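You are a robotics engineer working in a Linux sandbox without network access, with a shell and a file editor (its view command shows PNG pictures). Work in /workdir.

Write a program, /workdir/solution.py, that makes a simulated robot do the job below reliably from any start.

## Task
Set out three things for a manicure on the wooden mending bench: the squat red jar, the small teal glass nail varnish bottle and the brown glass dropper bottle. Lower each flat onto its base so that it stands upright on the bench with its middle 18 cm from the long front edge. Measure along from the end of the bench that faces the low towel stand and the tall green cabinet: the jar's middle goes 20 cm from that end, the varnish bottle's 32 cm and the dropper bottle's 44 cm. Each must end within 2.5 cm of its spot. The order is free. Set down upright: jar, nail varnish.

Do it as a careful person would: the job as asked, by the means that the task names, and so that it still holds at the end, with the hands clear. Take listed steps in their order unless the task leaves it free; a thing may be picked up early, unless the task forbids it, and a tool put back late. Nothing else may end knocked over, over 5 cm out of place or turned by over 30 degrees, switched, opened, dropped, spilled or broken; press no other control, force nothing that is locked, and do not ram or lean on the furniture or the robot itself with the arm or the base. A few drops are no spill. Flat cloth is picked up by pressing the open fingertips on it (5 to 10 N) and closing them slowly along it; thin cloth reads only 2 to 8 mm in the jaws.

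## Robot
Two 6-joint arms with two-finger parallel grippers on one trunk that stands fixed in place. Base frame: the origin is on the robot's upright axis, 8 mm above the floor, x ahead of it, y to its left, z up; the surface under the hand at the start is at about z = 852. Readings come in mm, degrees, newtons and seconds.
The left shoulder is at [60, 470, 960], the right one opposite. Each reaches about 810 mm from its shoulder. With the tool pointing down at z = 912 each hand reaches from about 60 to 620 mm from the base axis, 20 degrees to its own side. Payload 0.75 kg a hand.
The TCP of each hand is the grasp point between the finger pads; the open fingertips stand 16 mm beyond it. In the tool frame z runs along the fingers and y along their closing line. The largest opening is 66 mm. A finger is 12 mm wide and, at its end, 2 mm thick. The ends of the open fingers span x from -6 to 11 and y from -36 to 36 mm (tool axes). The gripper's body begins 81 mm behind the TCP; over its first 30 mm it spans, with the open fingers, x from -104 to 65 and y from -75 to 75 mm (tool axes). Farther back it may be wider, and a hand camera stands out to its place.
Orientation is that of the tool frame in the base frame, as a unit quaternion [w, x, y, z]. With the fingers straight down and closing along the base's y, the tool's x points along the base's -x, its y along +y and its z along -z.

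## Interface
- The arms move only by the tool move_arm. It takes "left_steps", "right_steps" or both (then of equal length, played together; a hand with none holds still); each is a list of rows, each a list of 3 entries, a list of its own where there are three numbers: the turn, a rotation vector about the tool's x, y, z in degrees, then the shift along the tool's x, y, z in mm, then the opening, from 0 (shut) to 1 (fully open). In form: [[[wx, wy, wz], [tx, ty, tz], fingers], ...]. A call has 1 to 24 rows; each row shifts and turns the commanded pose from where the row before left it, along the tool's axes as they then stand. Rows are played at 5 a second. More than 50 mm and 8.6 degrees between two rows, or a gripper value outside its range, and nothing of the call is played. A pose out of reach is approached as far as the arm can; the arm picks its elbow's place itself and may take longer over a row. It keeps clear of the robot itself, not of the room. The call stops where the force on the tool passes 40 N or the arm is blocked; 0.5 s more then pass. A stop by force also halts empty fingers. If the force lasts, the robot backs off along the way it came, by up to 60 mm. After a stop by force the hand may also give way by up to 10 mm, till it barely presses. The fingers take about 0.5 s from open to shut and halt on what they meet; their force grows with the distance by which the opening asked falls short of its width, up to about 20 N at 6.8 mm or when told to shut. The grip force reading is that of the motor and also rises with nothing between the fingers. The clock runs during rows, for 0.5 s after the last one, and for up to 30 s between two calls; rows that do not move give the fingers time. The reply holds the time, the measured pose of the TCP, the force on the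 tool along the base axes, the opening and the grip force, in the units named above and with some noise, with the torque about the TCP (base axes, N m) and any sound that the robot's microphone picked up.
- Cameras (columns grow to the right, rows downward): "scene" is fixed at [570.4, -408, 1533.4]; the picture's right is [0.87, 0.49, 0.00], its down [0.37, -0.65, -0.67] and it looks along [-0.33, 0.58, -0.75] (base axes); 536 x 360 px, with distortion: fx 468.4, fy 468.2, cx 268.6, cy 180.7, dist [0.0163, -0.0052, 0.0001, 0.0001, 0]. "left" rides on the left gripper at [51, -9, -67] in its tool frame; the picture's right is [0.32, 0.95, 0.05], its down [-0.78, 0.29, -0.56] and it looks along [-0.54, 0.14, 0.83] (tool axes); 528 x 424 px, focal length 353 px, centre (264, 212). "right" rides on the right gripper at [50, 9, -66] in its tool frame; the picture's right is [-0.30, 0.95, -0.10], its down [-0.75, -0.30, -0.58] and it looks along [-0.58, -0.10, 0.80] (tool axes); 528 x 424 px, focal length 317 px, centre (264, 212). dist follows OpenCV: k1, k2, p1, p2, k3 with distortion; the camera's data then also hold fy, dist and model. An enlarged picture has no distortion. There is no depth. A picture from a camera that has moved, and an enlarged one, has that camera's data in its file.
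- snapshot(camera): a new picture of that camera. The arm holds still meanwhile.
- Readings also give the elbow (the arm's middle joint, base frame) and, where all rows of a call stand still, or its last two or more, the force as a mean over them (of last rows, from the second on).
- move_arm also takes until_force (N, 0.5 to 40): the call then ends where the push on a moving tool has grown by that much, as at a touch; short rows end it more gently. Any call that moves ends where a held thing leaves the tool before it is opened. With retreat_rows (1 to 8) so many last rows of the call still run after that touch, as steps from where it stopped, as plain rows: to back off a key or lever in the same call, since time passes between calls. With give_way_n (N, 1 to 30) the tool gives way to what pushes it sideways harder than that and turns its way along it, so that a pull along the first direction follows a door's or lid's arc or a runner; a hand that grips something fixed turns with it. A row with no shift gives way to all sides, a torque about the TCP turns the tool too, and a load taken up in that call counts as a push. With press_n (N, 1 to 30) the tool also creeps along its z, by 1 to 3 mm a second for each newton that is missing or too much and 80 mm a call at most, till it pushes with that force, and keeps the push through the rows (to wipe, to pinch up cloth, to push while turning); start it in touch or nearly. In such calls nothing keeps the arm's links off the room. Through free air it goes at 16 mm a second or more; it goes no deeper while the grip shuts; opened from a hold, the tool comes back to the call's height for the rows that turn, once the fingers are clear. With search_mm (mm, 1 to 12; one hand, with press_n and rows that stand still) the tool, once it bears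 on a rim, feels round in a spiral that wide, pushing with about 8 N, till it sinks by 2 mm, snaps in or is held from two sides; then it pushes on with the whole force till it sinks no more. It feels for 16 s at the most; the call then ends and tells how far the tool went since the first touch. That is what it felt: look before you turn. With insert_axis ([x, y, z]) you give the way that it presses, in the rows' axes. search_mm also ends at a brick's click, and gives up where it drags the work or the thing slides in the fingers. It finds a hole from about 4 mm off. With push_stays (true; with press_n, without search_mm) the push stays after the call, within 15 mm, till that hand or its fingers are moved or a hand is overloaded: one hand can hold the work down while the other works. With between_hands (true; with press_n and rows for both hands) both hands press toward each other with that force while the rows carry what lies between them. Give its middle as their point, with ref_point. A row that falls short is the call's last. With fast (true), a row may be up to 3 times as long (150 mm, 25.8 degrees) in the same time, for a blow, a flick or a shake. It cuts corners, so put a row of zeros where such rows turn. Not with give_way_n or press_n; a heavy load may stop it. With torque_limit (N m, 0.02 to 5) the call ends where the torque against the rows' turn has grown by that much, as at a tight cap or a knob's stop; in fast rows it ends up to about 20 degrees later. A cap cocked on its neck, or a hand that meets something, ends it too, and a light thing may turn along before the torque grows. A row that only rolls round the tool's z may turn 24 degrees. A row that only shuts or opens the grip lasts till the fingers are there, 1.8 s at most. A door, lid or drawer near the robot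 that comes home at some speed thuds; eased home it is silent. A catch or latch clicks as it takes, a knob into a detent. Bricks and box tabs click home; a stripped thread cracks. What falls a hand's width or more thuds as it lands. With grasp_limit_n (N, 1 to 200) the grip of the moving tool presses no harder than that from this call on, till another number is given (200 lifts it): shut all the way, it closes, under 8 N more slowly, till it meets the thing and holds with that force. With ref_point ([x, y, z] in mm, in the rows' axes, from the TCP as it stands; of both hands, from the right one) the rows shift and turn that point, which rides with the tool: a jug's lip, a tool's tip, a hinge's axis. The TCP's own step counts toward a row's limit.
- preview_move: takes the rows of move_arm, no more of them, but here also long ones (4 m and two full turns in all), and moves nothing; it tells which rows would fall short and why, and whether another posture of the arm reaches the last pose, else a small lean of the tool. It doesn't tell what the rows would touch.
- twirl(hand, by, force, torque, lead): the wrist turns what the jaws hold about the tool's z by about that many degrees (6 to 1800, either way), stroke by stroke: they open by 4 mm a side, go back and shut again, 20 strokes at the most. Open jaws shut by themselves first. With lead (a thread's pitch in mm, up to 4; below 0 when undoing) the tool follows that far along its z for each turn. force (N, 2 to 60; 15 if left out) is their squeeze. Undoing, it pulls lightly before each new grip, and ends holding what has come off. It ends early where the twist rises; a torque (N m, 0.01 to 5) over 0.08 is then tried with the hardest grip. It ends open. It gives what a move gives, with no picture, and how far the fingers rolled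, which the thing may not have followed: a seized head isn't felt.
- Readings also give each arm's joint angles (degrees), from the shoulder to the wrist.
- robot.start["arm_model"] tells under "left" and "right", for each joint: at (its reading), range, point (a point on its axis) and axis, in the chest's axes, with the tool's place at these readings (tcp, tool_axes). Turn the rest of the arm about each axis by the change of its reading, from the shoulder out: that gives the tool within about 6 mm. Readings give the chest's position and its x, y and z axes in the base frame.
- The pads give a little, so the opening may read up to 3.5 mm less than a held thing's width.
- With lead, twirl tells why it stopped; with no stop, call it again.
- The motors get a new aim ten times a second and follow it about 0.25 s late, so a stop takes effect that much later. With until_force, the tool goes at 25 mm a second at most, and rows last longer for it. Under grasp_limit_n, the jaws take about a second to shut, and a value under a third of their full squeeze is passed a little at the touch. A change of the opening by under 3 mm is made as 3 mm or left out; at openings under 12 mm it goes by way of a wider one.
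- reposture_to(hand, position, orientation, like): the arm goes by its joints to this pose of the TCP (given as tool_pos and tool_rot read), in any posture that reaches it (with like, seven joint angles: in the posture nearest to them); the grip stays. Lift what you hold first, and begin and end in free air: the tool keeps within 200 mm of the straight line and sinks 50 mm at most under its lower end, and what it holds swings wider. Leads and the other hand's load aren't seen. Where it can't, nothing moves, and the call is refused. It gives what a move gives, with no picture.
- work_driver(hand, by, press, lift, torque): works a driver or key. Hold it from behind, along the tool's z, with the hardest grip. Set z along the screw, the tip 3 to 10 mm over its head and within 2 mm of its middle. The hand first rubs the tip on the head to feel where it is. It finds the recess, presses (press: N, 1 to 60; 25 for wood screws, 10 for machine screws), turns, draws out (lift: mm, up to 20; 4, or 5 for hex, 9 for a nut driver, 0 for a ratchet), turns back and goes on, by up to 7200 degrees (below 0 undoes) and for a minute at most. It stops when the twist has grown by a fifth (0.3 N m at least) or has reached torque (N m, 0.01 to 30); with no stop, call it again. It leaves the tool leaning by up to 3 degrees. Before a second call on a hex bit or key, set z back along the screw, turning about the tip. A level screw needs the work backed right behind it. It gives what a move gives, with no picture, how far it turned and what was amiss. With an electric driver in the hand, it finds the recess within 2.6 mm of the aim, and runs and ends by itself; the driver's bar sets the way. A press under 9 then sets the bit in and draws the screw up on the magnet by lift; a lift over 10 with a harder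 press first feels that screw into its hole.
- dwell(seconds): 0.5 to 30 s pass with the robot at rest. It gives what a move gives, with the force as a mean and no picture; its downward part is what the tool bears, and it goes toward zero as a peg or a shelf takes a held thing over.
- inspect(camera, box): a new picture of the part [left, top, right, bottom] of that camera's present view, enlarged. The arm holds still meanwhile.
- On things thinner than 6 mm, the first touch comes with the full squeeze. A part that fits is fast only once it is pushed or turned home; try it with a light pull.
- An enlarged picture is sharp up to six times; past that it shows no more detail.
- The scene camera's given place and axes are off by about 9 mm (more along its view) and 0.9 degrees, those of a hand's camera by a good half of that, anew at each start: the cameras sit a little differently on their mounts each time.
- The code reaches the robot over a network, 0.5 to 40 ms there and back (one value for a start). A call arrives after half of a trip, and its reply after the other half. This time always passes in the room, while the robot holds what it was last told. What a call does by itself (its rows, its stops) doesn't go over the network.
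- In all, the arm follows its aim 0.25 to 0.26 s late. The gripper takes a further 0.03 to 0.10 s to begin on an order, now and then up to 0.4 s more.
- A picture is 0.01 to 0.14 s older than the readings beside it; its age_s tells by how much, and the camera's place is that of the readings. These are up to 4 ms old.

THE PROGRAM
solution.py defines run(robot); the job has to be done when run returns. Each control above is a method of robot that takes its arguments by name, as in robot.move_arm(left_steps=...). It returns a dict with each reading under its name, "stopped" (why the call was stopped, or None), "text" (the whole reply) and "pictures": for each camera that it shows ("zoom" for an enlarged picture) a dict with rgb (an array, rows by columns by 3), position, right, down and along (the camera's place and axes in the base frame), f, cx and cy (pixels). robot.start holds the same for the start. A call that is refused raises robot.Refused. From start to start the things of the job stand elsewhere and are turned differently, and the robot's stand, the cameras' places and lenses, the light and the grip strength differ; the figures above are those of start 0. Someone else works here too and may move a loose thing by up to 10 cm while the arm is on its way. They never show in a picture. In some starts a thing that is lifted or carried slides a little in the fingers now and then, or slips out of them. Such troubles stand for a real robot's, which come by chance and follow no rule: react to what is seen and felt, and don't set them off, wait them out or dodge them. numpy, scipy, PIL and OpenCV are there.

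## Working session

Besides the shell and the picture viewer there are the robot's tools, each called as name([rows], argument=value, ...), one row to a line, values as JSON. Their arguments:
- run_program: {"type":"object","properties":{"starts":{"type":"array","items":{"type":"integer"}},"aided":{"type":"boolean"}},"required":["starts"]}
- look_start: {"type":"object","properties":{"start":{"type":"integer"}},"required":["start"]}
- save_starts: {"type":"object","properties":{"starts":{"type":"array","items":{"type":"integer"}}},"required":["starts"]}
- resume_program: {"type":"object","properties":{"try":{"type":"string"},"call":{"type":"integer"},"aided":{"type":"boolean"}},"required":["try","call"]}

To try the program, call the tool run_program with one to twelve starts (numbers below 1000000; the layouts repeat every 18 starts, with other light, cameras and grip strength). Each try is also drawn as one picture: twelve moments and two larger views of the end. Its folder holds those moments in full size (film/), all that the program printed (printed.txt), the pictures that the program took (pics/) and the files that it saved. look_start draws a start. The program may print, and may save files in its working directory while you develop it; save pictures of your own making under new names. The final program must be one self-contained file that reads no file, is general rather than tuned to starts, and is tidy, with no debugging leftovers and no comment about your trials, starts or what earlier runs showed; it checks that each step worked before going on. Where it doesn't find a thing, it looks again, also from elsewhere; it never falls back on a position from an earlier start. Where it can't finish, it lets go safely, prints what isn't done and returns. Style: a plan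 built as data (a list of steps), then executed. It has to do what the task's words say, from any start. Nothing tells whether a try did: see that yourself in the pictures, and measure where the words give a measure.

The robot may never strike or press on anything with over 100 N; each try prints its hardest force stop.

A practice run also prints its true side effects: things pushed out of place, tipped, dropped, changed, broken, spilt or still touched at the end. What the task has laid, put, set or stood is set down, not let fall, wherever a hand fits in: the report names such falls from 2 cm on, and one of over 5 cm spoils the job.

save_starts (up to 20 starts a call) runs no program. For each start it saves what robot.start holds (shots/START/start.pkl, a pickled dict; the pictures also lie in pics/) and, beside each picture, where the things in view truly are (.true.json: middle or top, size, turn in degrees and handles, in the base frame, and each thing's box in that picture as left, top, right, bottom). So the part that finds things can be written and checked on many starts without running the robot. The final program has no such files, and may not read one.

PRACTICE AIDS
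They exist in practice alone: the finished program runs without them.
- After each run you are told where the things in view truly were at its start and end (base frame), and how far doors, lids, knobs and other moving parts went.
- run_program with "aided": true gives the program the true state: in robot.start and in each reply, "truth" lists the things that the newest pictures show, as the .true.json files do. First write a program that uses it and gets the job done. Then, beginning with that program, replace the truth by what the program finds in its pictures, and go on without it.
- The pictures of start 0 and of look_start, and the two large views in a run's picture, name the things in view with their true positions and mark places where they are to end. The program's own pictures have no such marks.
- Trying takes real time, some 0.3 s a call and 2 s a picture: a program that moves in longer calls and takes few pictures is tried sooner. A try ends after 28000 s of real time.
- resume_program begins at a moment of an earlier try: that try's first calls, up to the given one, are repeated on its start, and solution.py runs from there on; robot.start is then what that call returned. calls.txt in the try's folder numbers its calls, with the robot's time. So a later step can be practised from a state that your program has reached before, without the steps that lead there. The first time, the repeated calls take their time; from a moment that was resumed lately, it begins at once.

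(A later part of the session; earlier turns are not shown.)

```bash
cd /workdir && ls && cat src/a_base.py && cat src/b_see.py
```

```text
all.pkl
dev.py
explib.py
fing.py
lag.py
off.py
out.txt
pics
runs
shots
solution.py
src
start0
t1.py
t2.py
t3.py
truth.py
"""Stand a jar, a nail varnish bottle and a dropper bottle in a row on the mending bench.

Outlines of the bench, the things and the fingers, traced in many pictures, go into one
least-squares fit that also finds the errors of the cameras and the arms. From that fit a plan
is built as a list of steps. Each step is checked; after a mishap the robot looks again and
plans anew. Units are mm, degrees and newtons; poses are 4 x 4 matrices in the base frame.
"""
import copy
import itertools
from dataclasses import dataclass

import cv2
import numpy as np
from scipy import ndimage, sparse
from scipy.sparse.csgraph import dijkstra
from scipy.spatial.transform import Rotation


# ---------------------------------------------------------------- the job

@dataclass(frozen=True)
class Part:
    """A convex, round part of a thing."""
    colour: str        # key of View.likeness
    profile: tuple     # (height, radius) from bottom to top
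    slack: float       # how far its true outline may stray from the profile


@dataclass(frozen=True)
class Thing:
    name: str
    along: float       # its spot's distance from the bench's end
    parts: tuple       # from bottom to top
    spread: tuple      # how much its size and its slimness vary
    grip: float        # where it is held, as a share of its height
    widths: tuple      # least and greatest opening with it in the jaws
    opening: float     # opening with which the fingers go round it

    @property
    def height(self):
        return self.parts[-1].profile[-1][0]

    @property
    def radius(self):
        return max(r for part in self.parts for _, r in part.profile)


JAR = Thing("jar", 200, (
    Part("red", ((0, 23.5), (3, 26.2), (50, 26.2)), 0.5),
    Part("grey", ((50, 27), (61.5, 27), (63, 25.5)), 0.3),
), spread=(0.05, 0.01), grip=0.76, widths=(42, 62), opening=66)
VARNISH = Thing("nail varnish", 320, (
    Part("teal", ((1, 13), (4, 14.8), (29, 14.8), (36, 8)), 1.8),
    Part("dark", ((36, 7.5), (70.5, 5.6), (72, 4.2)), 0.4),
), spread=(0.05, 0.07), grip=0.80, widths=(7, 20), opening=46)
DROPPER = Thing("dropper bottle", 440, (
    Part("label", ((0, 14.5), (2, 16), (44, 16)), 0.6),
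    Part("brown", ((44, 16), (53, 16), (58, 13.8), (62, 9)), 0.4),
    Part("dark", ((62, 9.3), (74, 9.3)), 0.5),
    Part("dark", ((74, 5.5), (89, 5.5), (92, 3)), 0.5),
), spread=(0.03, 0.01), grip=0.52, widths=(25, 37), opening=60)
THINGS = (JAR, VARNISH, DROPPER)
DEPTH = 180            # the spots' distance from the front edge
TOLERANCE = 25


# ---------------------------------------------------------------- geometry

UP = np.array([0.0, 0.0, 1.0])


def turn(degrees):
    return cv2.Rodrigues(np.radians(np.asarray(degrees, float)))[0]


def pose(position, axes=np.eye(3)):
    result = np.eye(4)
    result[:3, :3], result[:3, 3] = axes, position
    return result


def carried(frame, points):
    """Points given in a frame, in the axes that the frame is given in."""
    return np.asarray(points, float) @ frame[:3, :3].T + frame[:3, 3]


def nudged(frame, change):
    """The frame shifted by change[:3] and turned about its own origin by change[3:]."""
    return pose(frame[:3, 3] + change[:3], turn(change[3:]) @ frame[:3, :3])


def shifted(frame, shift):
    return pose(frame[:3, 3] + shift, frame[:3, :3])


def difference(start, end):
    """The change that nudges start into end."""
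    rotation = Rotation.from_matrix(end[:3, :3] @ start[:3, :3].T)
    return np.r_[end[:3, 3] - start[:3, 3], rotation.as_rotvec(degrees=True)]


def tool_axes(heading, lean):
    """Fingers closing on the level and leaning from straight down toward the heading."""
    return turn([0, 0, heading]) @ turn([0, -lean, 0]) @ np.diag([-1.0, 1.0, -1.0])


def length(vectors):
    return np.linalg.norm(vectors, axis=-1)


def ramp(values, zero, one):
    return np.clip((values - zero) / (one - zero), 0, 1)


# ---------------------------------------------------------------- pictures

FULL_OPENING = 66
# Outline of a finger as its hand's camera sees it: tool x, distance outward of the jaw, tool z.
FINGER = np.array([[18, 20.4, -30], [8.2, 1.5, 16], [8.2, 0, 16], [-1.7, 0, 16], [-17, 3.9, -30]])


def finger_outline(side, opening):
    return (FINGER + [0, opening / 2, 0]) * [1, side, 1]


def sampled(image, pixels):
    return cv2.remap(image, np.ascontiguousarray(pixels, np.float32), None, cv2.INTER_LINEAR)


def filled(shape, corners):
    mask = np.zeros(shape, np.uint8)
    return cv2.fillPoly(mask, [np.round(corners * 8).astype(np.int32)], 1, shift=3)


def grown(mask, pixels):
    return cv2.dilate(mask, cv2.getStructuringElement(cv2.MORPH_ELLIPSE, (2 * pixels + 1,) * 2))


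class View:
    """One picture, freed of distortion, with the readings that go with it."""

    def __init__(self, camera, picture, arm=None):
        self.camera = camera
        self.focal = np.array([picture["f"], picture.get("fy", picture["f"])], float)
        self.centre = np.array([picture["cx"], picture["cy"]]) - 0.5
        rgb = np.asarray(picture["rgb"], np.float32)
        seen = np.ones(rgb.shape[:2], np.float32)
        if picture.get("dist") is not None:
            lens = np.vstack([np.c_[np.diag(self.focal), self.centre], [0, 0, 1]])
            bend = np.asarray(picture["dist"], float)
            rgb, seen = cv2.undistort(rgb, lens, bend), cv2.undistort(seen, lens, bend)
        self.rgb = cv2.GaussianBlur(rgb, (0, 0), 0.7)
        self.light = self.rgb[..., 0] + self.rgb[..., 1]
        self.seen = (seen > 0.99).astype(np.float32)
        axes = np.column_stack([picture[k] for k in ("right", "down", "along")])
        self.eye = pose(picture["position"], Rotation.from_matrix(axes).as_matrix())
        self.tool = None
        if arm:
            self.tool, self.opening, self.jacobian = arm.tool, arm.opening, arm.jacobian()
            self.eye = np.linalg.inv(self.tool) @ self.eye
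        self.likeness = {}

    def project(self, eye, points):
        local = (points - eye[:3, 3]) @ eye[:3, :3]
        return local[..., :2] / np.maximum(local[..., 2:], 5) * self.focal + self.centre

    def scale(self, eye, point):
        """Pixels per mm at a point."""
        return self.focal[0] / max((point - eye[:3, 3]) @ eye[:3, 2], 5)

    def shows(self, pixels):
        return sampled(self.seen, pixels[None])[0] > 0.99

    def sort_colours(self, bench_pixels):
        """Rate each pixel for each colour, relative to the wood, so that the light drops out."""
        colours = sampled(self.rgb, bench_pixels[None])[0][self.shows(bench_pixels)]
        if len(colours) < 20:
            colours = self.rgb[self.seen > 0]
        wood = np.median(colours[colours[:, 0] >= np.percentile(colours[:, 0], 30)], axis=0)
        floor = 0.04 * wood[0]
        r, g, b = np.log((self.rgb + floor) / (wood + floor)).astype(np.float32).transpose(2, 0, 1)
        warm, cold = r - g, b - g
        dark = ramp(r, -0.6, -1.0) * ramp(warm, 0.35, 0.15) * ramp(warm, -0.6, -0.4)
        brown = ramp(g, -0.5, -0.85) * ramp(warm, -0.05, 0.1) * ramp(r, -0.2, -0.45)
        likeness = {
            "dark": dark,
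            "grey": np.maximum(dark, ramp(b - r, 0.2, 0.35) * ramp(warm, -0.6, -0.4)),
            "red": ramp(warm, 0.25, 0.5) * ramp(r, -1.4, -0.9),
            "teal": ramp(warm, -0.25, -0.45) * ramp(cold, 0.02, 0.15),
            "brown": brown,
            "wood": ramp(abs(warm), 0.22, 0.14) * ramp(abs(cold), 0.3, 0.18) * ramp(r, -0.9, -0.6),
        }
        self.likeness = {colour: rate * self.seen for colour, rate in likeness.items()}

    def find_edges(self, pixels, normals, reach):
        """Move each pixel along its normal to the nearest clear step from dark to light."""
        steps = np.linspace(-reach - 1, reach + 1, int(4 * reach) + 5)
        lines = pixels[:, None] + steps[:, None] * normals[:, None]
        outer = sampled(self.light, lines + 0.75 * normals[:, None])
        inner = sampled(self.light, lines - 0.75 * normals[:, None])
        rise = (outer - inner) / (outer.max(axis=1, keepdims=True) + 20)
        peaks = (rise[:, 1:-1] >= rise[:, :-2]) & (rise[:, 1:-1] > rise[:, 2:])
        merit = peaks * rise[:, 1:-1] * np.exp(-(steps[1:-1] / reach) ** 2)
        best, rows = merit.argmax(axis=1) + 1, np.arange(len(pixels))
        before, top, after = (rise[rows, best + k] for k in (-1, 0, 1))
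        fine = np.clip((after - before) / np.maximum(4 * top - 2 * before - 2 * after, 1e-6), -1, 1)
        found = pixels + (steps[best] + fine * (steps[1] - steps[0]))[:, None] * normals
        return found, (merit.max(axis=1) > 0.025) & self.shows(found)


def part_hulls(view, eye, thing, frame):
    """For each part, the points of the thing that span its outline, and their pixels."""
    angles = np.linspace(0, 2 * np.pi, 36, endpoint=False)
    circle = np.c_[np.cos(angles), np.sin(angles), np.zeros_like(angles)]
    hulls = []
    for part in thing.parts:
        points = np.vstack([circle * r + UP * z for z, r in part.profile])
        pixels = view.project(eye, carried(frame, points))
        order = cv2.convexHull(pixels.astype(np.float32), returnPoints=False)[:, 0]
        hulls.append((points[order], pixels[order]))
    return hulls


def outward_normals(corners):
    sides = np.roll(corners, -1, axis=0) - corners
    return sides[:, ::-1] * [1, -1] / (length(sides)[:, None] + 1e-9)


def silhouette(view, eye, thing, frame):
    """Evenly spread points of the thing on its outline, their normals and their slack."""
    hulls = part_hulls(view, eye, thing, frame)
    spacing = max(2.5 * view.scale(eye, carried(frame, UP * thing.height / 2)), 1.5)
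    found = []
    for part, (points, pixels) in zip(thing.parts, hulls):
        points, ring = np.vstack([points, points[:1]]), np.vstack([pixels, pixels[:1]])
        way = np.r_[0, np.cumsum(length(np.diff(ring, axis=0)))]
        stops = np.linspace(0, way[-1], min(int(way[-1] / spacing) + 1, 150), endpoint=False)
        spread = np.column_stack([np.interp(stops, way, column) for column in points.T])
        normals = outward_normals(pixels)[np.searchsorted(way[1:-1], stops, side="right")]
        beyond = view.project(eye, carried(frame, spread)) + 1.5 * normals
        free = np.ones(len(stops), bool)
        for _, other in hulls:
            free &= ((beyond[:, None] - other) * outward_normals(other)).sum(-1).max(axis=1) > 0
        found.append(np.c_[spread, normals, np.full(len(stops), part.slack)][free])
    found = np.vstack(found)
    return found[:, :3], found[:, 3:5], found[:, 5]


def match(view, eye, thing, frame, reach):
    """Slide a drawing of the thing over the picture: best score and the level shift to it."""
    middle = carried(frame, UP * thing.height / 2)
    scale, pixel = view.scale(eye, middle), view.project(eye, middle)
    border = (reach + thing.radius) * scale
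    if scale > 9 or (abs(pixel - view.centre) > view.centre + min(border, 250)).any():
        return 0.0, np.zeros(3)
    zoom = min(1.0, 0.8 / scale)
    hulls = [pixels * zoom for _, pixels in part_hulls(view, eye, thing, frame)]
    corner = np.vstack(hulls).min(axis=0) - 6
    size = np.minimum(np.vstack(hulls).max(axis=0) - corner + 7, 300).astype(int)
    slide = int(reach * scale * zoom) + 1
    warp = np.c_[np.eye(2) * zoom, slide - corner]

    def overlap(image, mask):
        window = cv2.warpAffine(image, warp, tuple(int(n) for n in size + 2 * slide))
        return np.maximum(cv2.matchTemplate(window, mask.astype(np.float32), cv2.TM_CCORR), 0)

    masks, whole = {}, np.zeros(size[::-1], np.uint8)
    near_first = -1 if (eye[:3, 3] - middle) @ frame[:3, 2] > 0 else 1
    for part, hull in list(zip(thing.parts, hulls))[::near_first]:
        mask = filled(whole.shape, hull - corner) & ~whole
        masks[part.colour] = masks.get(part.colour, 0) | mask
        whole |= mask
    around = 1 - grown(whole, 1)
    total, weights = 0.0, 1e-6
    for colour, mask in masks.items():
        if colour in view.likeness:
            rim = grown(mask, 4) & around
            area = overlap(view.seen, mask)
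            inside = overlap(view.likeness[colour], mask) / (area + 1)
            outside = overlap(view.likeness[colour], rim) / (overlap(view.seen, rim) + 1)
            total = total + np.sqrt(area) * np.log(np.maximum(inside - outside, 0.02))
            weights = weights + np.sqrt(area)
    score = np.exp(total / weights) * ramp(overlap(view.seen, whole) / (whole.sum() + 1), 0.2, 0.7)
    _, best, _, where = cv2.minMaxLoc(score)
    pixel = pixel + (np.array(where) - slide) / zoom
    ray = eye[:3, :3] @ np.r_[(pixel - view.centre) / view.focal, 1]
    if ray[2] < -0.45 * length(ray):
        return best, eye[:3, 3] + ray * (middle[2] - eye[2, 3]) / ray[2] - middle
    return best, eye[:3, 3] + ray * view.focal[0] / scale - middle


# ---------------------------------------------------------------- the fit

@dataclass(eq=False)
class Outline:
    """Points of a body, and where a picture shows the edge that they lie on."""
    view: View
    body: tuple        # ("bench",), ("fingers",) or (thing, key of its place)
    points: np.ndarray
    pixels: np.ndarray
    normals: np.ndarray
    noise: np.ndarray
    slopes: dict = None


@dataclass(eq=False)
class Sighting:
    """A thing as one picture shows it."""
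    outline: Outline
    frame: np.ndarray
    middle: np.ndarray
    score: float


class Fit:
    """Unknown poses, sizes and errors, fitted to outlines by robust least squares."""

    def __init__(self):
        self.value, self.prior = {}, {}

    def declare(self, key, spread, mean=0.0):
        spread = np.array(spread, float)
        self.value[key] = np.zeros_like(spread) + mean
        self.prior[key] = (self.value[key].copy(), spread)

    def arm_error(self, hand, jacobian):
        """From the tool's pose as read to its true pose."""
        return jacobian @ self.value["joints", hand] + self.value["offset", hand]

    def tool(self, view):
        error = self.arm_error(view.camera, view.jacobian) + self.value["play", view]
        return nudged(view.tool, error)

    def mount(self, view):
        """The camera's true pose on its tool, or in the room."""
        return nudged(view.eye, self.value["mount", view.camera])

    def eye(self, view):
        return self.mount(view) if view.tool is None else self.tool(view) @ self.mount(view)

    def bench(self):
        """Origin at the near corner of the top, x toward the back, y along the front edge."""
        return pose(self.value["bench"][:3], turn(UP * self.value["bench"][3]))

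    def stretch(self, thing):
        size, slim = 1 + self.value["size", thing]
        return np.diag([size, size, size * slim, 1])

    def frame(self, outline):
        if outline.body == ("bench",):
            return self.bench()
        thing, place = outline.body
        if place == "loose":
            return nudged(self.loose_frame, self.value["loose"]) @ self.stretch(thing)
        return pose(np.r_[self.value[place], self.value["bench"][2]]) @ self.stretch(thing)

    def unknowns(self, outline):
        view = outline.view
        keys = [("mount", view.camera), ("swell", view.camera)]
        if outline.body != ("fingers",):
            keys.append("bench")
            if view.tool is not None:
                keys += [("joints", view.camera), ("offset", view.camera), ("play", view)]
            if outline.body != ("bench",):
                keys += [("size", outline.body[0]), outline.body[1]]
        return keys

    def misfit(self, outline):
        view = outline.view
        if outline.body == ("fingers",):
            pixels = view.project(self.mount(view), outline.points)
        else:
            pixels = view.project(self.eye(view), carried(self.frame(outline), outline.points))
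        gaps = ((pixels - outline.pixels) * outline.normals).sum(axis=1)
        return (gaps + self.value["swell", view.camera]) / outline.noise

    def slopes(self, outline, key):
        value, base, columns = self.value[key], self.misfit(outline), []
        for i, step in enumerate(self.prior[key][1] * 1e-3):
            value[i] += step
            columns.append((self.misfit(outline) - base) / step)
            value[i] -= step
        return np.column_stack(columns)

    def solve(self, outlines, keys=None, leeways=(30, 10, 4, 2, 2)):
        """One Gauss-Newton round for each leeway: a misfit beyond it counts for little."""
        keys = keys or list(dict.fromkeys(k for o in outlines for k in self.unknowns(o)))
        ends = np.cumsum([len(self.value[key]) for key in keys])
        slots = {k: np.arange(end - len(self.value[k]), end) for k, end in zip(keys, ends)}
        mean, spread = (np.concatenate([self.prior[key][i] for key in keys]) for i in (0, 1))
        for leeway in leeways:
            normal = np.diag(spread ** -2)
            pull = (mean - np.concatenate([self.value[key] for key in keys])) / spread ** 2
            for outline in outlines:
                own = [key for key in self.unknowns(outline) if key in slots]
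                outline.slopes = outline.slopes or {}
                for key in own:
                    if key not in outline.slopes:
                        outline.slopes[key] = self.slopes(outline, key)
                slopes = np.hstack([outline.slopes[key] for key in own])
                misfit, index = self.misfit(outline), np.concatenate([slots[key] for key in own])
                weights = min(1, 12 / len(misfit)) / (1 + (misfit / leeway) ** 2)
                normal[np.ix_(index, index)] += slopes.T * weights @ slopes
                pull[index] -= slopes.T @ (weights * misfit)
            change = np.linalg.solve(normal, pull)
            for key in keys:
                self.value[key] += change[slots[key]]


class World(Fit):
    """What the robot knows of the bench, the things and itself."""

    def __init__(self):
        super().__init__()
        self.outlines, self.places = [], {}
        self.loose_frame = np.eye(4)
        self.declare("bench", [200, 200, 12, 10], mean=[280, -380, 857, 0])
        self.declare(("mount", "scene"), [6, 6, 8, 0.6, 0.6, 0.6])
        self.declare(("swell", "scene"), [0.3])
        for hand in ("left", "right"):
            self.declare(("mount", hand), [3.5, 3.5, 4, 0.3, 0.3, 0.3])
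            self.declare(("swell", hand), [0.3])
            self.declare(("joints", hand), [1, 1, 1, 2, 2, 2])
            self.declare(("offset", hand), [5, 5, 5, 2, 2, 2])
        for thing in THINGS:
            self.declare(("size", thing), thing.spread)

    def admit(self, view):
        """Give a new picture its unknowns, blank out the fingers and rate its colours."""
        if view.tool is not None:
            self.declare(("play", view), [2, 2, 2, 0.7, 0.7, 0.7])
            for side in (-1, 1):
                corners = view.project(self.mount(view), finger_outline(side, view.opening))
                corners[0] += 4 * (corners[0] - corners[1])
                corners[4] += 4 * (corners[4] - corners[3])
                view.seen *= 1 - grown(filled(view.seen.shape, corners), 5)
        top = np.mgrid[60:340:12, 60:760:12, 0:1].reshape(3, -1).T
        view.sort_colours(view.project(self.eye(view), carried(self.bench(), top)))

    def trace_fingers(self, views):
        """Find how a hand's camera sits from its fingers, which are dark in all its views."""
        view = copy.copy(views[0])
        view.light = np.percentile([v.light for v in views], 85, axis=0).astype(np.float32)
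        key = ("mount", view.camera)
        points, normals = [], []
        for side in (-1, 1):
            corners = finger_outline(side, view.opening)
            outward = -side * outward_normals(view.project(view.eye, corners))
            for i, first, last in ((0, 0.4, 0.95), (2, 0.2, 0.8), (3, 0.05, 0.6)):
                shares = np.linspace(first, last, 10)[:, None]
                points += list(corners[i] + shares * (corners[i + 1] - corners[i]))
                normals += [outward[i]] * len(shares)
        points, normals = np.array(points), np.array(normals)
        shifts = np.mgrid[-14:15, -14:15, -16:17:2].reshape(3, -1).T
        pixels = view.project(view.eye, points - shifts[:, None])
        light = np.log(cv2.GaussianBlur(view.light, (0, 0), 2) + 20)
        outer, inner = sampled(light, pixels + 4 * normals), sampled(light, pixels - 4 * normals)
        contrast = np.clip(outer - inner, -0.7, 0.7) * (np.minimum(outer, inner) > 0)
        self.value[key][:3] = shifts[contrast.sum(axis=1).argmax()]
        for reach in (6, 3, 2):
            pixels = view.project(self.mount(view), points)
            pixels, good = view.find_edges(pixels, normals, reach)
            if good.mean() < 0.5:
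                self.value[key][:] = 0
                return False
            outline = Outline(view, ("fingers",), points[good], pixels[good], normals[good], 0.4)
            self.solve([outline], [key], (reach * 2, reach))
        self.outlines.append(outline)
        return True

    def trace_bench(self, view, edge, reach):
        """Outline of the front edge (0) or the end (1), sought within reach of its last fit."""
        eye, bench = self.eye(view), self.bench()
        if carried(np.linalg.inv(bench), eye[:3, 3])[edge] < 20 - reach:
            return None    # from outside, the side of the top would pass for the top
        inward, onward = np.eye(3)[edge], np.eye(3)[1 - edge]
        stops = np.arange(8.0, (900, 480)[edge], 6)
        across = np.arange(-reach - 120.0, reach + 120, 2)
        strip = stops[:, None, None] * onward + across[:, None] * inward
        pixels = view.project(eye, carried(bench, strip))
        wood, seen = sampled(view.likeness["wood"], pixels), sampled(view.seen, pixels)
        light = np.log(sampled(view.light, pixels) + 20)
        step = np.clip(np.roll(light, -2, axis=1) - np.roll(light, 2, axis=1), 0, 0.6) / 0.6
        wide = ndimage.uniform_filter1d(wood, 7, axis=1)
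        step *= np.roll(wide, -5, axis=1) * (1 - 0.7 * np.roll(wide, 5, axis=1))
        step *= ndimage.minimum_filter1d(seen, 9, axis=1) > 0.99
        if not step.any():
            return None
        pivot = np.average(stops, weights=step.max(axis=1))
        offsets = np.flatnonzero(abs(across) <= reach)
        best, line = 0, None
        for slope in np.arange(-0.25, 0.25, 0.005):
            columns = offsets + np.round(slope * (stops[:, None] - pivot) / 2).astype(int)
            votes = np.take_along_axis(step, np.clip(columns, 0, len(across) - 1), 1).sum(axis=0)
            if votes.max() > best:
                best, line = votes.max(), across[offsets[votes.argmax()]] + slope * (stops - pivot)
        if best < 12:
            return None
        points = stops[:, None] * onward + line[:, None] * inward
        points = points[view.shows(view.project(eye, carried(bench, points)))]
        pixels = view.project(eye, carried(bench, points))
        normal = outward_normals(pixels[[0, -1]])[0]
        normal *= np.sign(normal @ (view.project(eye, carried(bench, points[0] + inward)) - pixels[0]))
        normals = np.tile(normal, (len(points), 1))
        pixels, good = view.find_edges(pixels, normals, 4)
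        if good.sum() < 12:
            return None
        dx, dy, x, y = cv2.fitLine(pixels[good].astype(np.float32), cv2.DIST_WELSCH, 1, 0.01, 0.01).ravel()
        good &= abs((pixels - [x, y]) @ [dy, -dx]) < 1
        if good.sum() < 12:
            return None
        return Outline(view, ("bench",), (points * onward)[good], pixels[good], normals[good], 0.7)

    def trace_thing(self, view, thing, frame, reach):
        """Find the thing within reach of a frame and fit its outline; None if it isn't there."""
        eye, size = self.eye(view), self.value["size", thing].copy()
        for within in (reach, min(reach, 12)):
            score, shift = match(view, eye, thing, frame @ self.stretch(thing), within)
            frame = shifted(frame, shift)
        if score < 0.3:
            return None
        self.loose_frame = frame
        self.declare("loose", [15, 15, 15, 3, 3, 3])
        scale = view.scale(eye, carried(frame, UP * thing.height / 2))
        share = 0
        for within in (4, 3, 2, 1.2):
            shape = frame @ self.stretch(thing)
            points, normals, slack = silhouette(view, eye, thing, shape)
            pixels = view.project(eye, carried(shape, points))
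            pixels, good = view.find_edges(pixels, normals, max(within * scale, 2))
            if good.sum() < 12:
                share = 0
                break
            noise = np.hypot(0.5, slack[good] * scale)
            outline = Outline(view, (thing, "loose"), points[good], pixels[good], normals[good], noise)
            self.solve([outline], ["loose", ("size", thing)], (2 * within, within))
            frame = nudged(self.loose_frame, self.value["loose"])
            share = (abs(self.misfit(outline)) < 2).sum() / len(points)
        middle = carried(frame @ self.stretch(thing), UP * thing.height / 2)
        self.value["size", thing] = size
        return Sighting(outline, frame, middle, score * share) if share > 0.4 else None

    def search(self, view, thing, frames, reach):
        """The best sighting of the thing near any of these frames."""
        eye, stretch = self.eye(view), self.stretch(thing)
        matches = [(*match(view, eye, thing, frame @ stretch, reach), frame) for frame in frames]
        matches.sort(key=lambda found: -found[0])
        sightings = [self.trace_thing(view, thing, shifted(frame, shift), 12)
                     for score, shift, frame in matches[:3] if score > 0.25]
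        return max(filter(None, sightings), key=lambda s: s.score, default=None)
```

```bash
cd /workdir && cat truth.py dev.py explib.py off.py t1.py && cat solution.py | head -120
```

```text
import json,pickle,numpy as np,glob
NAMES={'jar':'face scrub jar','varnish':'nail varnish','dropper':'dropper bottle'}
def things(i):
    L=[]
    for c in ['scene','left','right']:
        for t in json.load(open(f'/workdir/shots/{i}/pics/000_{c}.true.json'))['things']:
            if not any(t['name']==o['name'] and t.get('centre')==o.get('centre') for o in L): L.append(t)
    return L
def truth(i): return {t['name']:t for t in things(i)}
def axes(yaw):
    a=np.radians(yaw); return np.array([-np.sin(a),np.cos(a)]),np.array([np.cos(a),np.sin(a)])
def bench(i):
    T=truth(i); b=T.get('mending bench'); z=T['dropper bottle']['foot_top_z'][0]+.5
    if b:
        yaw=b['yaw']+90;u,n=axes(yaw); return np.array(b['top'][:2])-u*1150-n*300,yaw,z
    if 'lint roller' not in T:
        l=T['folded glasses']; yaw=l['yaw']+85;u,n=axes(yaw); return np.array(l['centre'][:2])-u*530-n*361,yaw,z
    l=T['lint roller']; yaw=(l['yaw']+170+180)%360-180;u,n=axes(yaw)
    return np.array(l['centre'][:2])-u*690-n*380,yaw,z
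if __name__=='__main__':
  for i in range(18):
    c,yaw,z=bench(i);u,n=axes(yaw)
    s=''
    for t in things(i):
        if t['name'] in('lint roller','bangle','folded glasses','battery test button'): d=np.array(t['centre'][:2])-c; s+=f" {t['name'][:7]}({d@u:.0f},{d@n:.0f})"
    print(i,c.round(),yaw,z,s)
    T=truth(i);s=''
    for k,a in zip(NAMES,(200,320,440)):
        p=np.array(T[NAMES[k]]['centre'][:2]);g=c+u*a+n*180;d=p-c
        f=lambda q:'L%d R%d'%(np.linalg.norm(q-[60,470]),np.linalg.norm(q-[60,-470]))
        s+=f'  {k}({d@u:.0f},{d@n:.0f}) {f(p)} -> {f(g)} |'
    print('  ',s)
import numpy as np, cv2, pickle, json
from scipy.spatial.transform import Rotation as Rot
def proj(p,X):
    X=np.atleast_2d(X)-p['position']; x=X@p['right']/(X@p['along']); y=X@p['down']/(X@p['along'])
    if 'dist' in p:
        k1,k2,p1,p2,k3=p['dist']; r=x*x+y*y; s=1+k1*r+k2*r*r
        x,y=x*s+2*p1*x*y+p2*(r+2*x*x),y*s+p1*(r+2*y*y)+2*p2*x*y
    return np.c_[x*p['f']+p['cx'],y*p.get('fy',p['f'])+p['cy']]
def montage(ims,n,name,scale=1):
    h=max(i.shape[0] for i in ims);w=max(i.shape[1] for i in ims)
    out=np.zeros((h*((len(ims)+n-1)//n),w*n,3),np.uint8)
    for k,i in enumerate(ims):
        if i.ndim==2:i=np.dstack([i]*3)
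        out[k//n*h:k//n*h+i.shape[0],k%n*w:k%n*w+i.shape[1]]=i
    if scale!=1: out=cv2.resize(out,None,fx=scale,fy=scale,interpolation=cv2.INTER_AREA)
    cv2.imwrite(name,out[...,::-1])
import numpy as np, pickle, time
from scipy.spatial.transform import Rotation as Rot
OUT=open('out.txt','w')
def say(*a): print(*a,file=OUT,flush=True)
def quatR(q): return Rot.from_quat([q[1],q[2],q[3],q[0]]).as_matrix()
def Rquat(R): q=Rot.from_matrix(R).as_quat(); return [float(q[3]),*map(float,q[:3])]
def toolR(yaw,tilt):
    return Rot.from_euler('z',yaw,degrees=True).as_matrix()@Rot.from_euler('y',-tilt,degrees=True).as_matrix()@np.diag([-1.,1,-1])
def ik(h,p,R):
    d=np.array(p)-200*R[:,2]-[60,470 if h=='left' else -470,960];D=np.linalg.norm(d)
    if D>605: return D,None
    el=np.arcsin(d[2]/D)-np.arccos((D*D+300**2-306**2)/(2*D*300));f=np.r_[d[:2]/np.linalg.norm(d[:2])*np.cos(el),np.sin(el)]
    return round(D),round(np.degrees(np.arccos(f@R[:,2])))
class X:
    def __init__(s,robot):
        s.robot=robot;s.log=[('start',None,robot.start)];s.r=robot.start
        s.cmd={h:[np.array(robot.start[h+'_tool_pos']),quatR(robot.start[h+'_tool_rot'])] for h in('left','right')}
    def report(s,h,r,tag=''):
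        p,R=s.cmd[h];s.r=r
        extra=[l for l in r['text'].split('\n') if not l.startswith(('left','right','chest','time'))]
        say(tag,h,p.round(1),'err',(np.array(r[h+'_tool_pos'])-p).round(1),np.degrees(Rot.from_matrix(quatR(r[h+'_tool_rot'])@R.T).as_rotvec()).round(1),r['stopped'],r[h+'_contact_force'],r[h+'_gripper_width'],r[h+'_finger_force'],r['time'],*extra)
    def go(s,h,p,R,g=1,settle=1,step=35,**kw):
        p=np.array(p,float);p0,R0=s.cmd[h]
        w=Rot.from_matrix(R0.T@R).as_rotvec()
        n=int(max(1,np.ceil(np.linalg.norm(p-p0)/step),np.ceil(np.degrees(np.linalg.norm(w))/8)))
        rows=[];Rc=R0
        for i in range(n):
            rows.append([list(np.degrees(w/n)),list(Rc.T@(p-p0)/n),g]);Rc=Rc@Rot.from_rotvec(w/n).as_matrix()
        rows+=[[[0,0,0],[0,0,0],g]]*settle
        for k in range(0,len(rows),24): r=s.robot.move_arm(**{h+'_steps':rows[k:k+24]},**kw)
        s.cmd[h]=[p,R];s.report(h,r);return r
    def rep(s,h,p,R):
        r=s.robot.reposture_to(hand=h,position=[float(v) for v in p],orientation=Rquat(R));s.cmd[h]=[np.array(p,float),R];s.report(h,r,'rep');return r
    def snap(s,c):
        q=s.robot.snapshot(camera=c);s.log.append((c,s.r,q));return q
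    def save(s): pickle.dump(s.log,open('log.pkl','wb'))
from dev import *
import truth as TR, time, types
exec(open('/workdir/src/a_base.py').read()+open('/workdir/src/b_see.py').read())
np.set_printoptions(precision=1,suppress=True,linewidth=170)
def jac(m,q):
    R=np.eye(3);t=np.array([0,0,960.]);ax=[];pt=[]
    for j in (0,1,3,4,5,6):
        a=R@m['axis'][j];p=R@m['point'][j]+t;ax.append(a);pt.append(p)
        Q=turn(a*(q[j]-m['at'][j]));R=Q@R;t=Q@(t-p)+p
    tcp=R@m['tcp']+t
    return np.array([np.r_[np.radians(np.cross(a,tcp-p)),a] for a,p in zip(ax,pt)]).T
def load(path):
    log=pickle.load(open(path,'rb'));s0=log[0][2];V=[]
    for c,r,s in [(c,s0,s0) for c in('scene','left','right')]+log[1:]:
        arm=None
        if c in('left','right'):
            q=r[c+'_tool_rot'];J=jac(s0['arm_model'][c],r[c+'_joint angles'])
            arm=types.SimpleNamespace(tool=pose(r[c+'_tool_pos'],Rot.from_quat([*q[1:],q[0]]).as_matrix()),opening=r[c+'_gripper_width'],jacobian=lambda:J)
        v=View('scene' if c=='zoom' else c,s['pictures'][c],arm);v.r=r;v.truth={t['name']:t for t in s.get('truth',[])};V.append(v)
    return V
TN=dict(zip(THINGS,TR.NAMES.values()))
def draw(v,outs):
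    im=np.clip(v.rgb*(0.6+.4*v.seen[...,None]),0,255).astype(np.uint8).copy()
    for o in outs:
        for u in o.pixels: cv2.circle(im,(int(round(u[0])),int(round(u[1]))),1,{JAR:(0,255,0),VARNISH:(255,0,255),DROPPER:(0,255,255)}.get(o.body[0],(0,0,255)),-1)
    return im
from off import *
import sys
ALL={}
for st in (0,1,3,4,5,6,8,11,13,15):
    V=load(f'runs/005_start{st}/log.pkl');W=World();t0=time.time()
    ok=[W.trace_fingers([v for v in V[:11] if v.camera==h]) for h in('left','right')]
    c,yaw,z=TR.bench(st);W.value['bench'][:]=[*c,z,yaw]
    T=TR.truth(st);s='';ims=[]
    for k,v in enumerate(V):
        W.admit(v);T.update(v.truth);outs=[];s+=' '+v.camera[0]
        for e in(0,1):
            o=W.trace_bench(v,e,40);s+='FE'[e] if o else ''
            if o:outs.append(o)
        for th in THINGS:
            p=T[TN[th]]['centre'];g=W.trace_thing(v,th,pose([p[0],p[1],z]),40)
            s+=str(min(9,int(g.score*10))) if g else '-'
            if g:
                key=('place',th.name,p[0],p[1]);W.declare(key,[.5,.5],p[:2]);g.outline.body=(th,key);g.outline.slopes=None;outs.append(g.outline)
        W.outlines+=outs;ims.append(draw(v,outs))
    print(st,ok,s,round(time.time()-t0,1))
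    montage(ims,6,f'pics/t{st}.png',.6)
    for v in V+[o.view for o in W.outlines]: v.rgb=v.light=v.seen=v.likeness=None
    ALL[st]=(W,V)
pickle.dump(ALL,open('all.pkl','wb'))
import numpy as np, pickle, time
from scipy.spatial.transform import Rotation as Rot
OUT=open('out.txt','w')
def say(*a): print(*a,file=OUT,flush=True)
def quatR(q): return Rot.from_quat([q[1],q[2],q[3],q[0]]).as_matrix()
def Rquat(R): q=Rot.from_matrix(R).as_quat(); return [float(q[3]),*map(float,q[:3])]
def toolR(yaw,tilt):
    return Rot.from_euler('z',yaw,degrees=True).as_matrix()@Rot.from_euler('y',-tilt,degrees=True).as_matrix()@np.diag([-1.,1,-1])
def ik(h,p,R):
    d=np.array(p)-200*R[:,2]-[60,470 if h=='left' else -470,960];D=np.linalg.norm(d)
    if D>605: return D,None
    el=np.arcsin(d[2]/D)-np.arccos((D*D+300**2-306**2)/(2*D*300));f=np.r_[d[:2]/np.linalg.norm(d[:2])*np.cos(el),np.sin(el)]
    return round(D),round(np.degrees(np.arccos(f@R[:,2])))
class X:
    def __init__(s,robot):
        s.robot=robot;s.log=[('start',None,robot.start)];s.r=robot.start
        s.cmd={h:[np.array(robot.start[h+'_tool_pos']),quatR(robot.start[h+'_tool_rot'])] for h in('left','right')}
    def report(s,h,r,tag=''):
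        p,R=s.cmd[h];s.r=r
        extra=[l for l in r['text'].split('\n') if not l.startswith(('left','right','chest','time'))]
        say(tag,h,p.round(1),'err',(np.array(r[h+'_tool_pos'])-p).round(1),np.degrees(Rot.from_matrix(quatR(r[h+'_tool_rot'])@R.T).as_rotvec()).round(1),r['stopped'],r[h+'_contact_force'],r[h+'_gripper_width'],r[h+'_finger_force'],r['time'],*extra)
    def go(s,h,p,R,g=1,settle=1,step=35,**kw):
        p=np.array(p,float);p0,R0=s.cmd[h]
        w=Rot.from_matrix(R0.T@R).as_rotvec()
        n=int(max(1,np.ceil(np.linalg.norm(p-p0)/step),np.ceil(np.degrees(np.linalg.norm(w))/8)))
        rows=[];Rc=R0
        for i in range(n):
            rows.append([list(np.degrees(w/n)),list(Rc.T@(p-p0)/n),g]);Rc=Rc@Rot.from_rotvec(w/n).as_matrix()
        rows+=[[[0,0,0],[0,0,0],g]]*settle
        for k in range(0,len(rows),24): r=s.robot.move_arm(**{h+'_steps':rows[k:k+24]},**kw)
        s.cmd[h]=[p,R];s.report(h,r);return r
    def rep(s,h,p,R):
        r=s.robot.reposture_to(hand=h,position=[float(v) for v in p],orientation=Rquat(R));s.cmd[h]=[np.array(p,float),R];s.report(h,r,'rep');return r
    def snap(s,c):
        q=s.robot.snapshot(camera=c);s.log.append((c,s.r,q));return q
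    def save(s): pickle.dump(s.log,open('log.pkl','wb'))
def run(robot):
    x=X(robot);rng=np.random.default_rng(1);rec=[]
    sc=robot.start['pictures']['scene']
    def zoom(P,w=75):
        Q=np.array(P)-sc['position'];u=np.array([Q@sc['right'],Q@sc['down']])/(Q@sc['along'])*sc['f']+[sc['cx'],sc['cy']]
        u=np.clip(u,[w*1.5,w],[536-w*1.5,360-w])
        s=robot.inspect(camera='scene',box=[int(u[0]-w*1.5),int(u[1]-w),int(u[0]+w*1.5),int(u[1]+w)]);x.log.append(('zoom',x.r,s))
    x.rep('left',(350,330,1150),toolR(-40,0))
    for yaw,tilt in((0,0),(30,30),(90,0),(-90,0)):
        R=toolR(yaw,tilt);x.rep('right',(430,-200,1000),R);zoom(np.array([430,-200,1000])-80*R[:,2])
    for h,sg in (('right',-1),('left',1)):
        r,a,z=500,42,1010
        for k in range(45):
            tilt=20
            P=np.array([60+r*np.cos(np.radians(a)),sg*(470-r*np.sin(np.radians(a))),z]);R=toolR(-sg*a,tilt)
            q=x.rep(h,P,R) if k==0 else x.go(h,P,R,settle=0,step=15)
            rec.append((h,P,R,{k:v for k,v in q.items() if k not in('truth','text')}))
            m=rng.random(3)<.6
            r=np.clip(r+m[0]*rng.normal()*30,400,585);a=np.clip(a+m[1]*rng.normal()*2,25,50);z=np.clip(z+m[2]*rng.normal()*15,1000,1040)
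        x.rep(h,(350,330*sg,1150),toolR(-40*sg,0))
    x.save();pickle.dump(rec,open('rec.pkl','wb'))
```

```bash
cd /workdir && python truth.py && nproc && ls runs pics | head -100
```

```text
0 [ 279. -343.] 5.0 851.5  folded (530,361) bangle(365,346) lint ro(690,380) battery(110,463)
     jar(481,195) L488 R725 -> L709 R512 |  varnish(451,259) L555 R742 -> L605 R592 |  dropper(169,96) L703 R427 -> L508 R683 |
1 [ 214. -384.] -2.0 868.5  bangle(399,331) folded (529,361) lint ro(690,380)
     jar(299,126) L631 R478 -> L743 R440 |  varnish(637,121) L370 R777 -> L641 R527 |  dropper(273,44) L618 R413 -> L546 R625 |
2 [ 192. -384.] 0.0 863.5  folded (530,362) bangle(400,333) lint ro(690,380)
     jar(444,218) L539 R635 -> L724 R423 |  varnish(682,144) L325 R816 -> L618 R512 |  dropper(359,110) L550 R506 -> L518 R611 |
3 [ 240. -325.] 2.0 853.5  folded (531,359) bangle(372,390) lint ro(690,380)
     jar(456,170) L471 R692 -> L686 R498 |  varnish(540,166) L411 R764 -> L584 R586 |  dropper(373,172) L536 R624 -> L490 R684 |
4 [ 217. -393.] 0.0 858.5  bangle(400,333) folded (531,362) lint ro(691,382)
     jar(332,136) L606 R503 -> L743 R436 |  varnish(469,219) L544 R662 -> L639 R520 |  dropper(130,178) L805 R393 -> L540 R617 |
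5 [ 421. -480.] 7.0 853.5 
     jar(509,121) L600 R660 -> L893 R556 |  varnish(702,204) L529 R857 -> L789 R599 |  dropper(236,74) L815 R468 -> L691 R661 |
6 [ 219. -426.] -5.0 861.5  bangle(371,356)
     jar(480,219) L605 R654 -> L796 R421 |  varnish(592,114) L453 R702 -> L697 R504 |  dropper(276,164) L724 R460 -> L605 R599 |
7 [ 232. -399.] 1.0 861.5  folded (530,359) bangle(401,329) lint ro(690,380)
     jar(531,67) L407 R646 -> L751 R443 |  varnish(478,230) L552 R679 -> L646 R525 |  dropper(308,67) L606 R447 -> L547 R619 |
8 [ 222. -330.] 1.0 853.5  bangle(399,332) folded (529,361) battery(110,466) lint ro(690,380)
     jar(341,146) L546 R570 -> L685 R482 |  varnish(499,250) L500 R759 -> L583 R572 |  dropper(169,59) L666 R378 -> L488 R672 |
9 [ 260. -327.] 3.0 860.5 
     jar(377,249) L592 R683 -> L694 R509 |  varnish(529,205) L456 R779 -> L592 R595 |  dropper(131,105) L725 R408 -> L498 R690 |
10 [ 238. -350.] 1.0 857.5  folded (530,361) bangle(379,368) lint ro(690,380)
     jar(463,59) L423 R627 -> L711 R480 |  varnish(569,181) L427 R775 -> L608 R566 |  dropper(299,136) L603 R523 -> L514 R663 |
11 [ 244. -349.] 0.0 851.5  bangle(400,325) folded (530,356) lint ro(690,377)
     jar(256,106) L633 R475 -> L718 R485 |  varnish(510,289) L564 R788 -> L617 R571 |  dropper(272,214) L676 R559 -> L525 R668 |
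12 [ 191. -321.] -5.0 868.5  bangle(400,331) folded (530,361)
     jar(316,223) L624 R585 -> L689 R467 |  varnish(451,194) L510 R686 -> L593 R565 |  dropper(192,71) L643 R400 -> L506 R670 |
13 [ 215. -338.] -6.0 850.5  folded (529,356) bangle(400,326) lint ro(690,378)
     jar(491,50) L414 R666 -> L721 R472 |  varnish(583,270) L548 R837 -> L627 R566 |  dropper(315,65) L562 R505 -> L544 R669 |
14 [ 214. -342.] -2.0 860.5  bangle(400,331) folded (530,361) lint ro(690,380)
     jar(333,98) L550 R527 -> L706 R468 |  varnish(539,79) L373 R710 -> L606 R560 |  dropper(276,201) L655 R538 -> L515 R661 |
15 [ 291. -477.] 5.0 853.5  folded (530,363) bangle(373,329) lint ro(690,383)
     jar(447,169) L606 R579 -> L830 R444 |  varnish(660,194) L456 R762 -> L722 R503 |  dropper(246,48) L743 R354 -> L617 R581 |
16 [ 230. -355.] -1.0 856.5  folded (530,361) lint ro(690,380) bangle(401,398)
     jar(398,229) L592 R651 -> L721 R471 |  varnish(580,101) L374 R747 -> L620 R559 |  dropper(272,182) L660 R524 -> L528 R657 |
17 [ 222. -348.] -4.0 857.5  bangle(401,331) folded (530,361) battery(110,462)
     jar(376,167) L576 R601 -> L723 R471 |  varnish(483,290) L601 R759 -> L627 R562 |  dropper(244,52) L622 R429 -> L539 R663 |
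2
pics:
a.png
m_left0.png
m_left1.png
m_right0.png
m_right1.png
m_scene0.png
m_scene1.png
t0.png
t1.png
t11.png
t13.png
t15.png
t3.png
t4.png
t5.png
t6.png
t8.png

runs:
002_start0
002_start10
002_start5
003_start0
003_start1
003_start11
003_start13
003_start15
003_start3
003_start4
003_start5
003_start6
003_start8
004_start7
005_start0
005_start1
005_start11
005_start13
005_start15
005_start3
005_start4
005_start5
005_start6
005_start8
006_start13
006_start34
```

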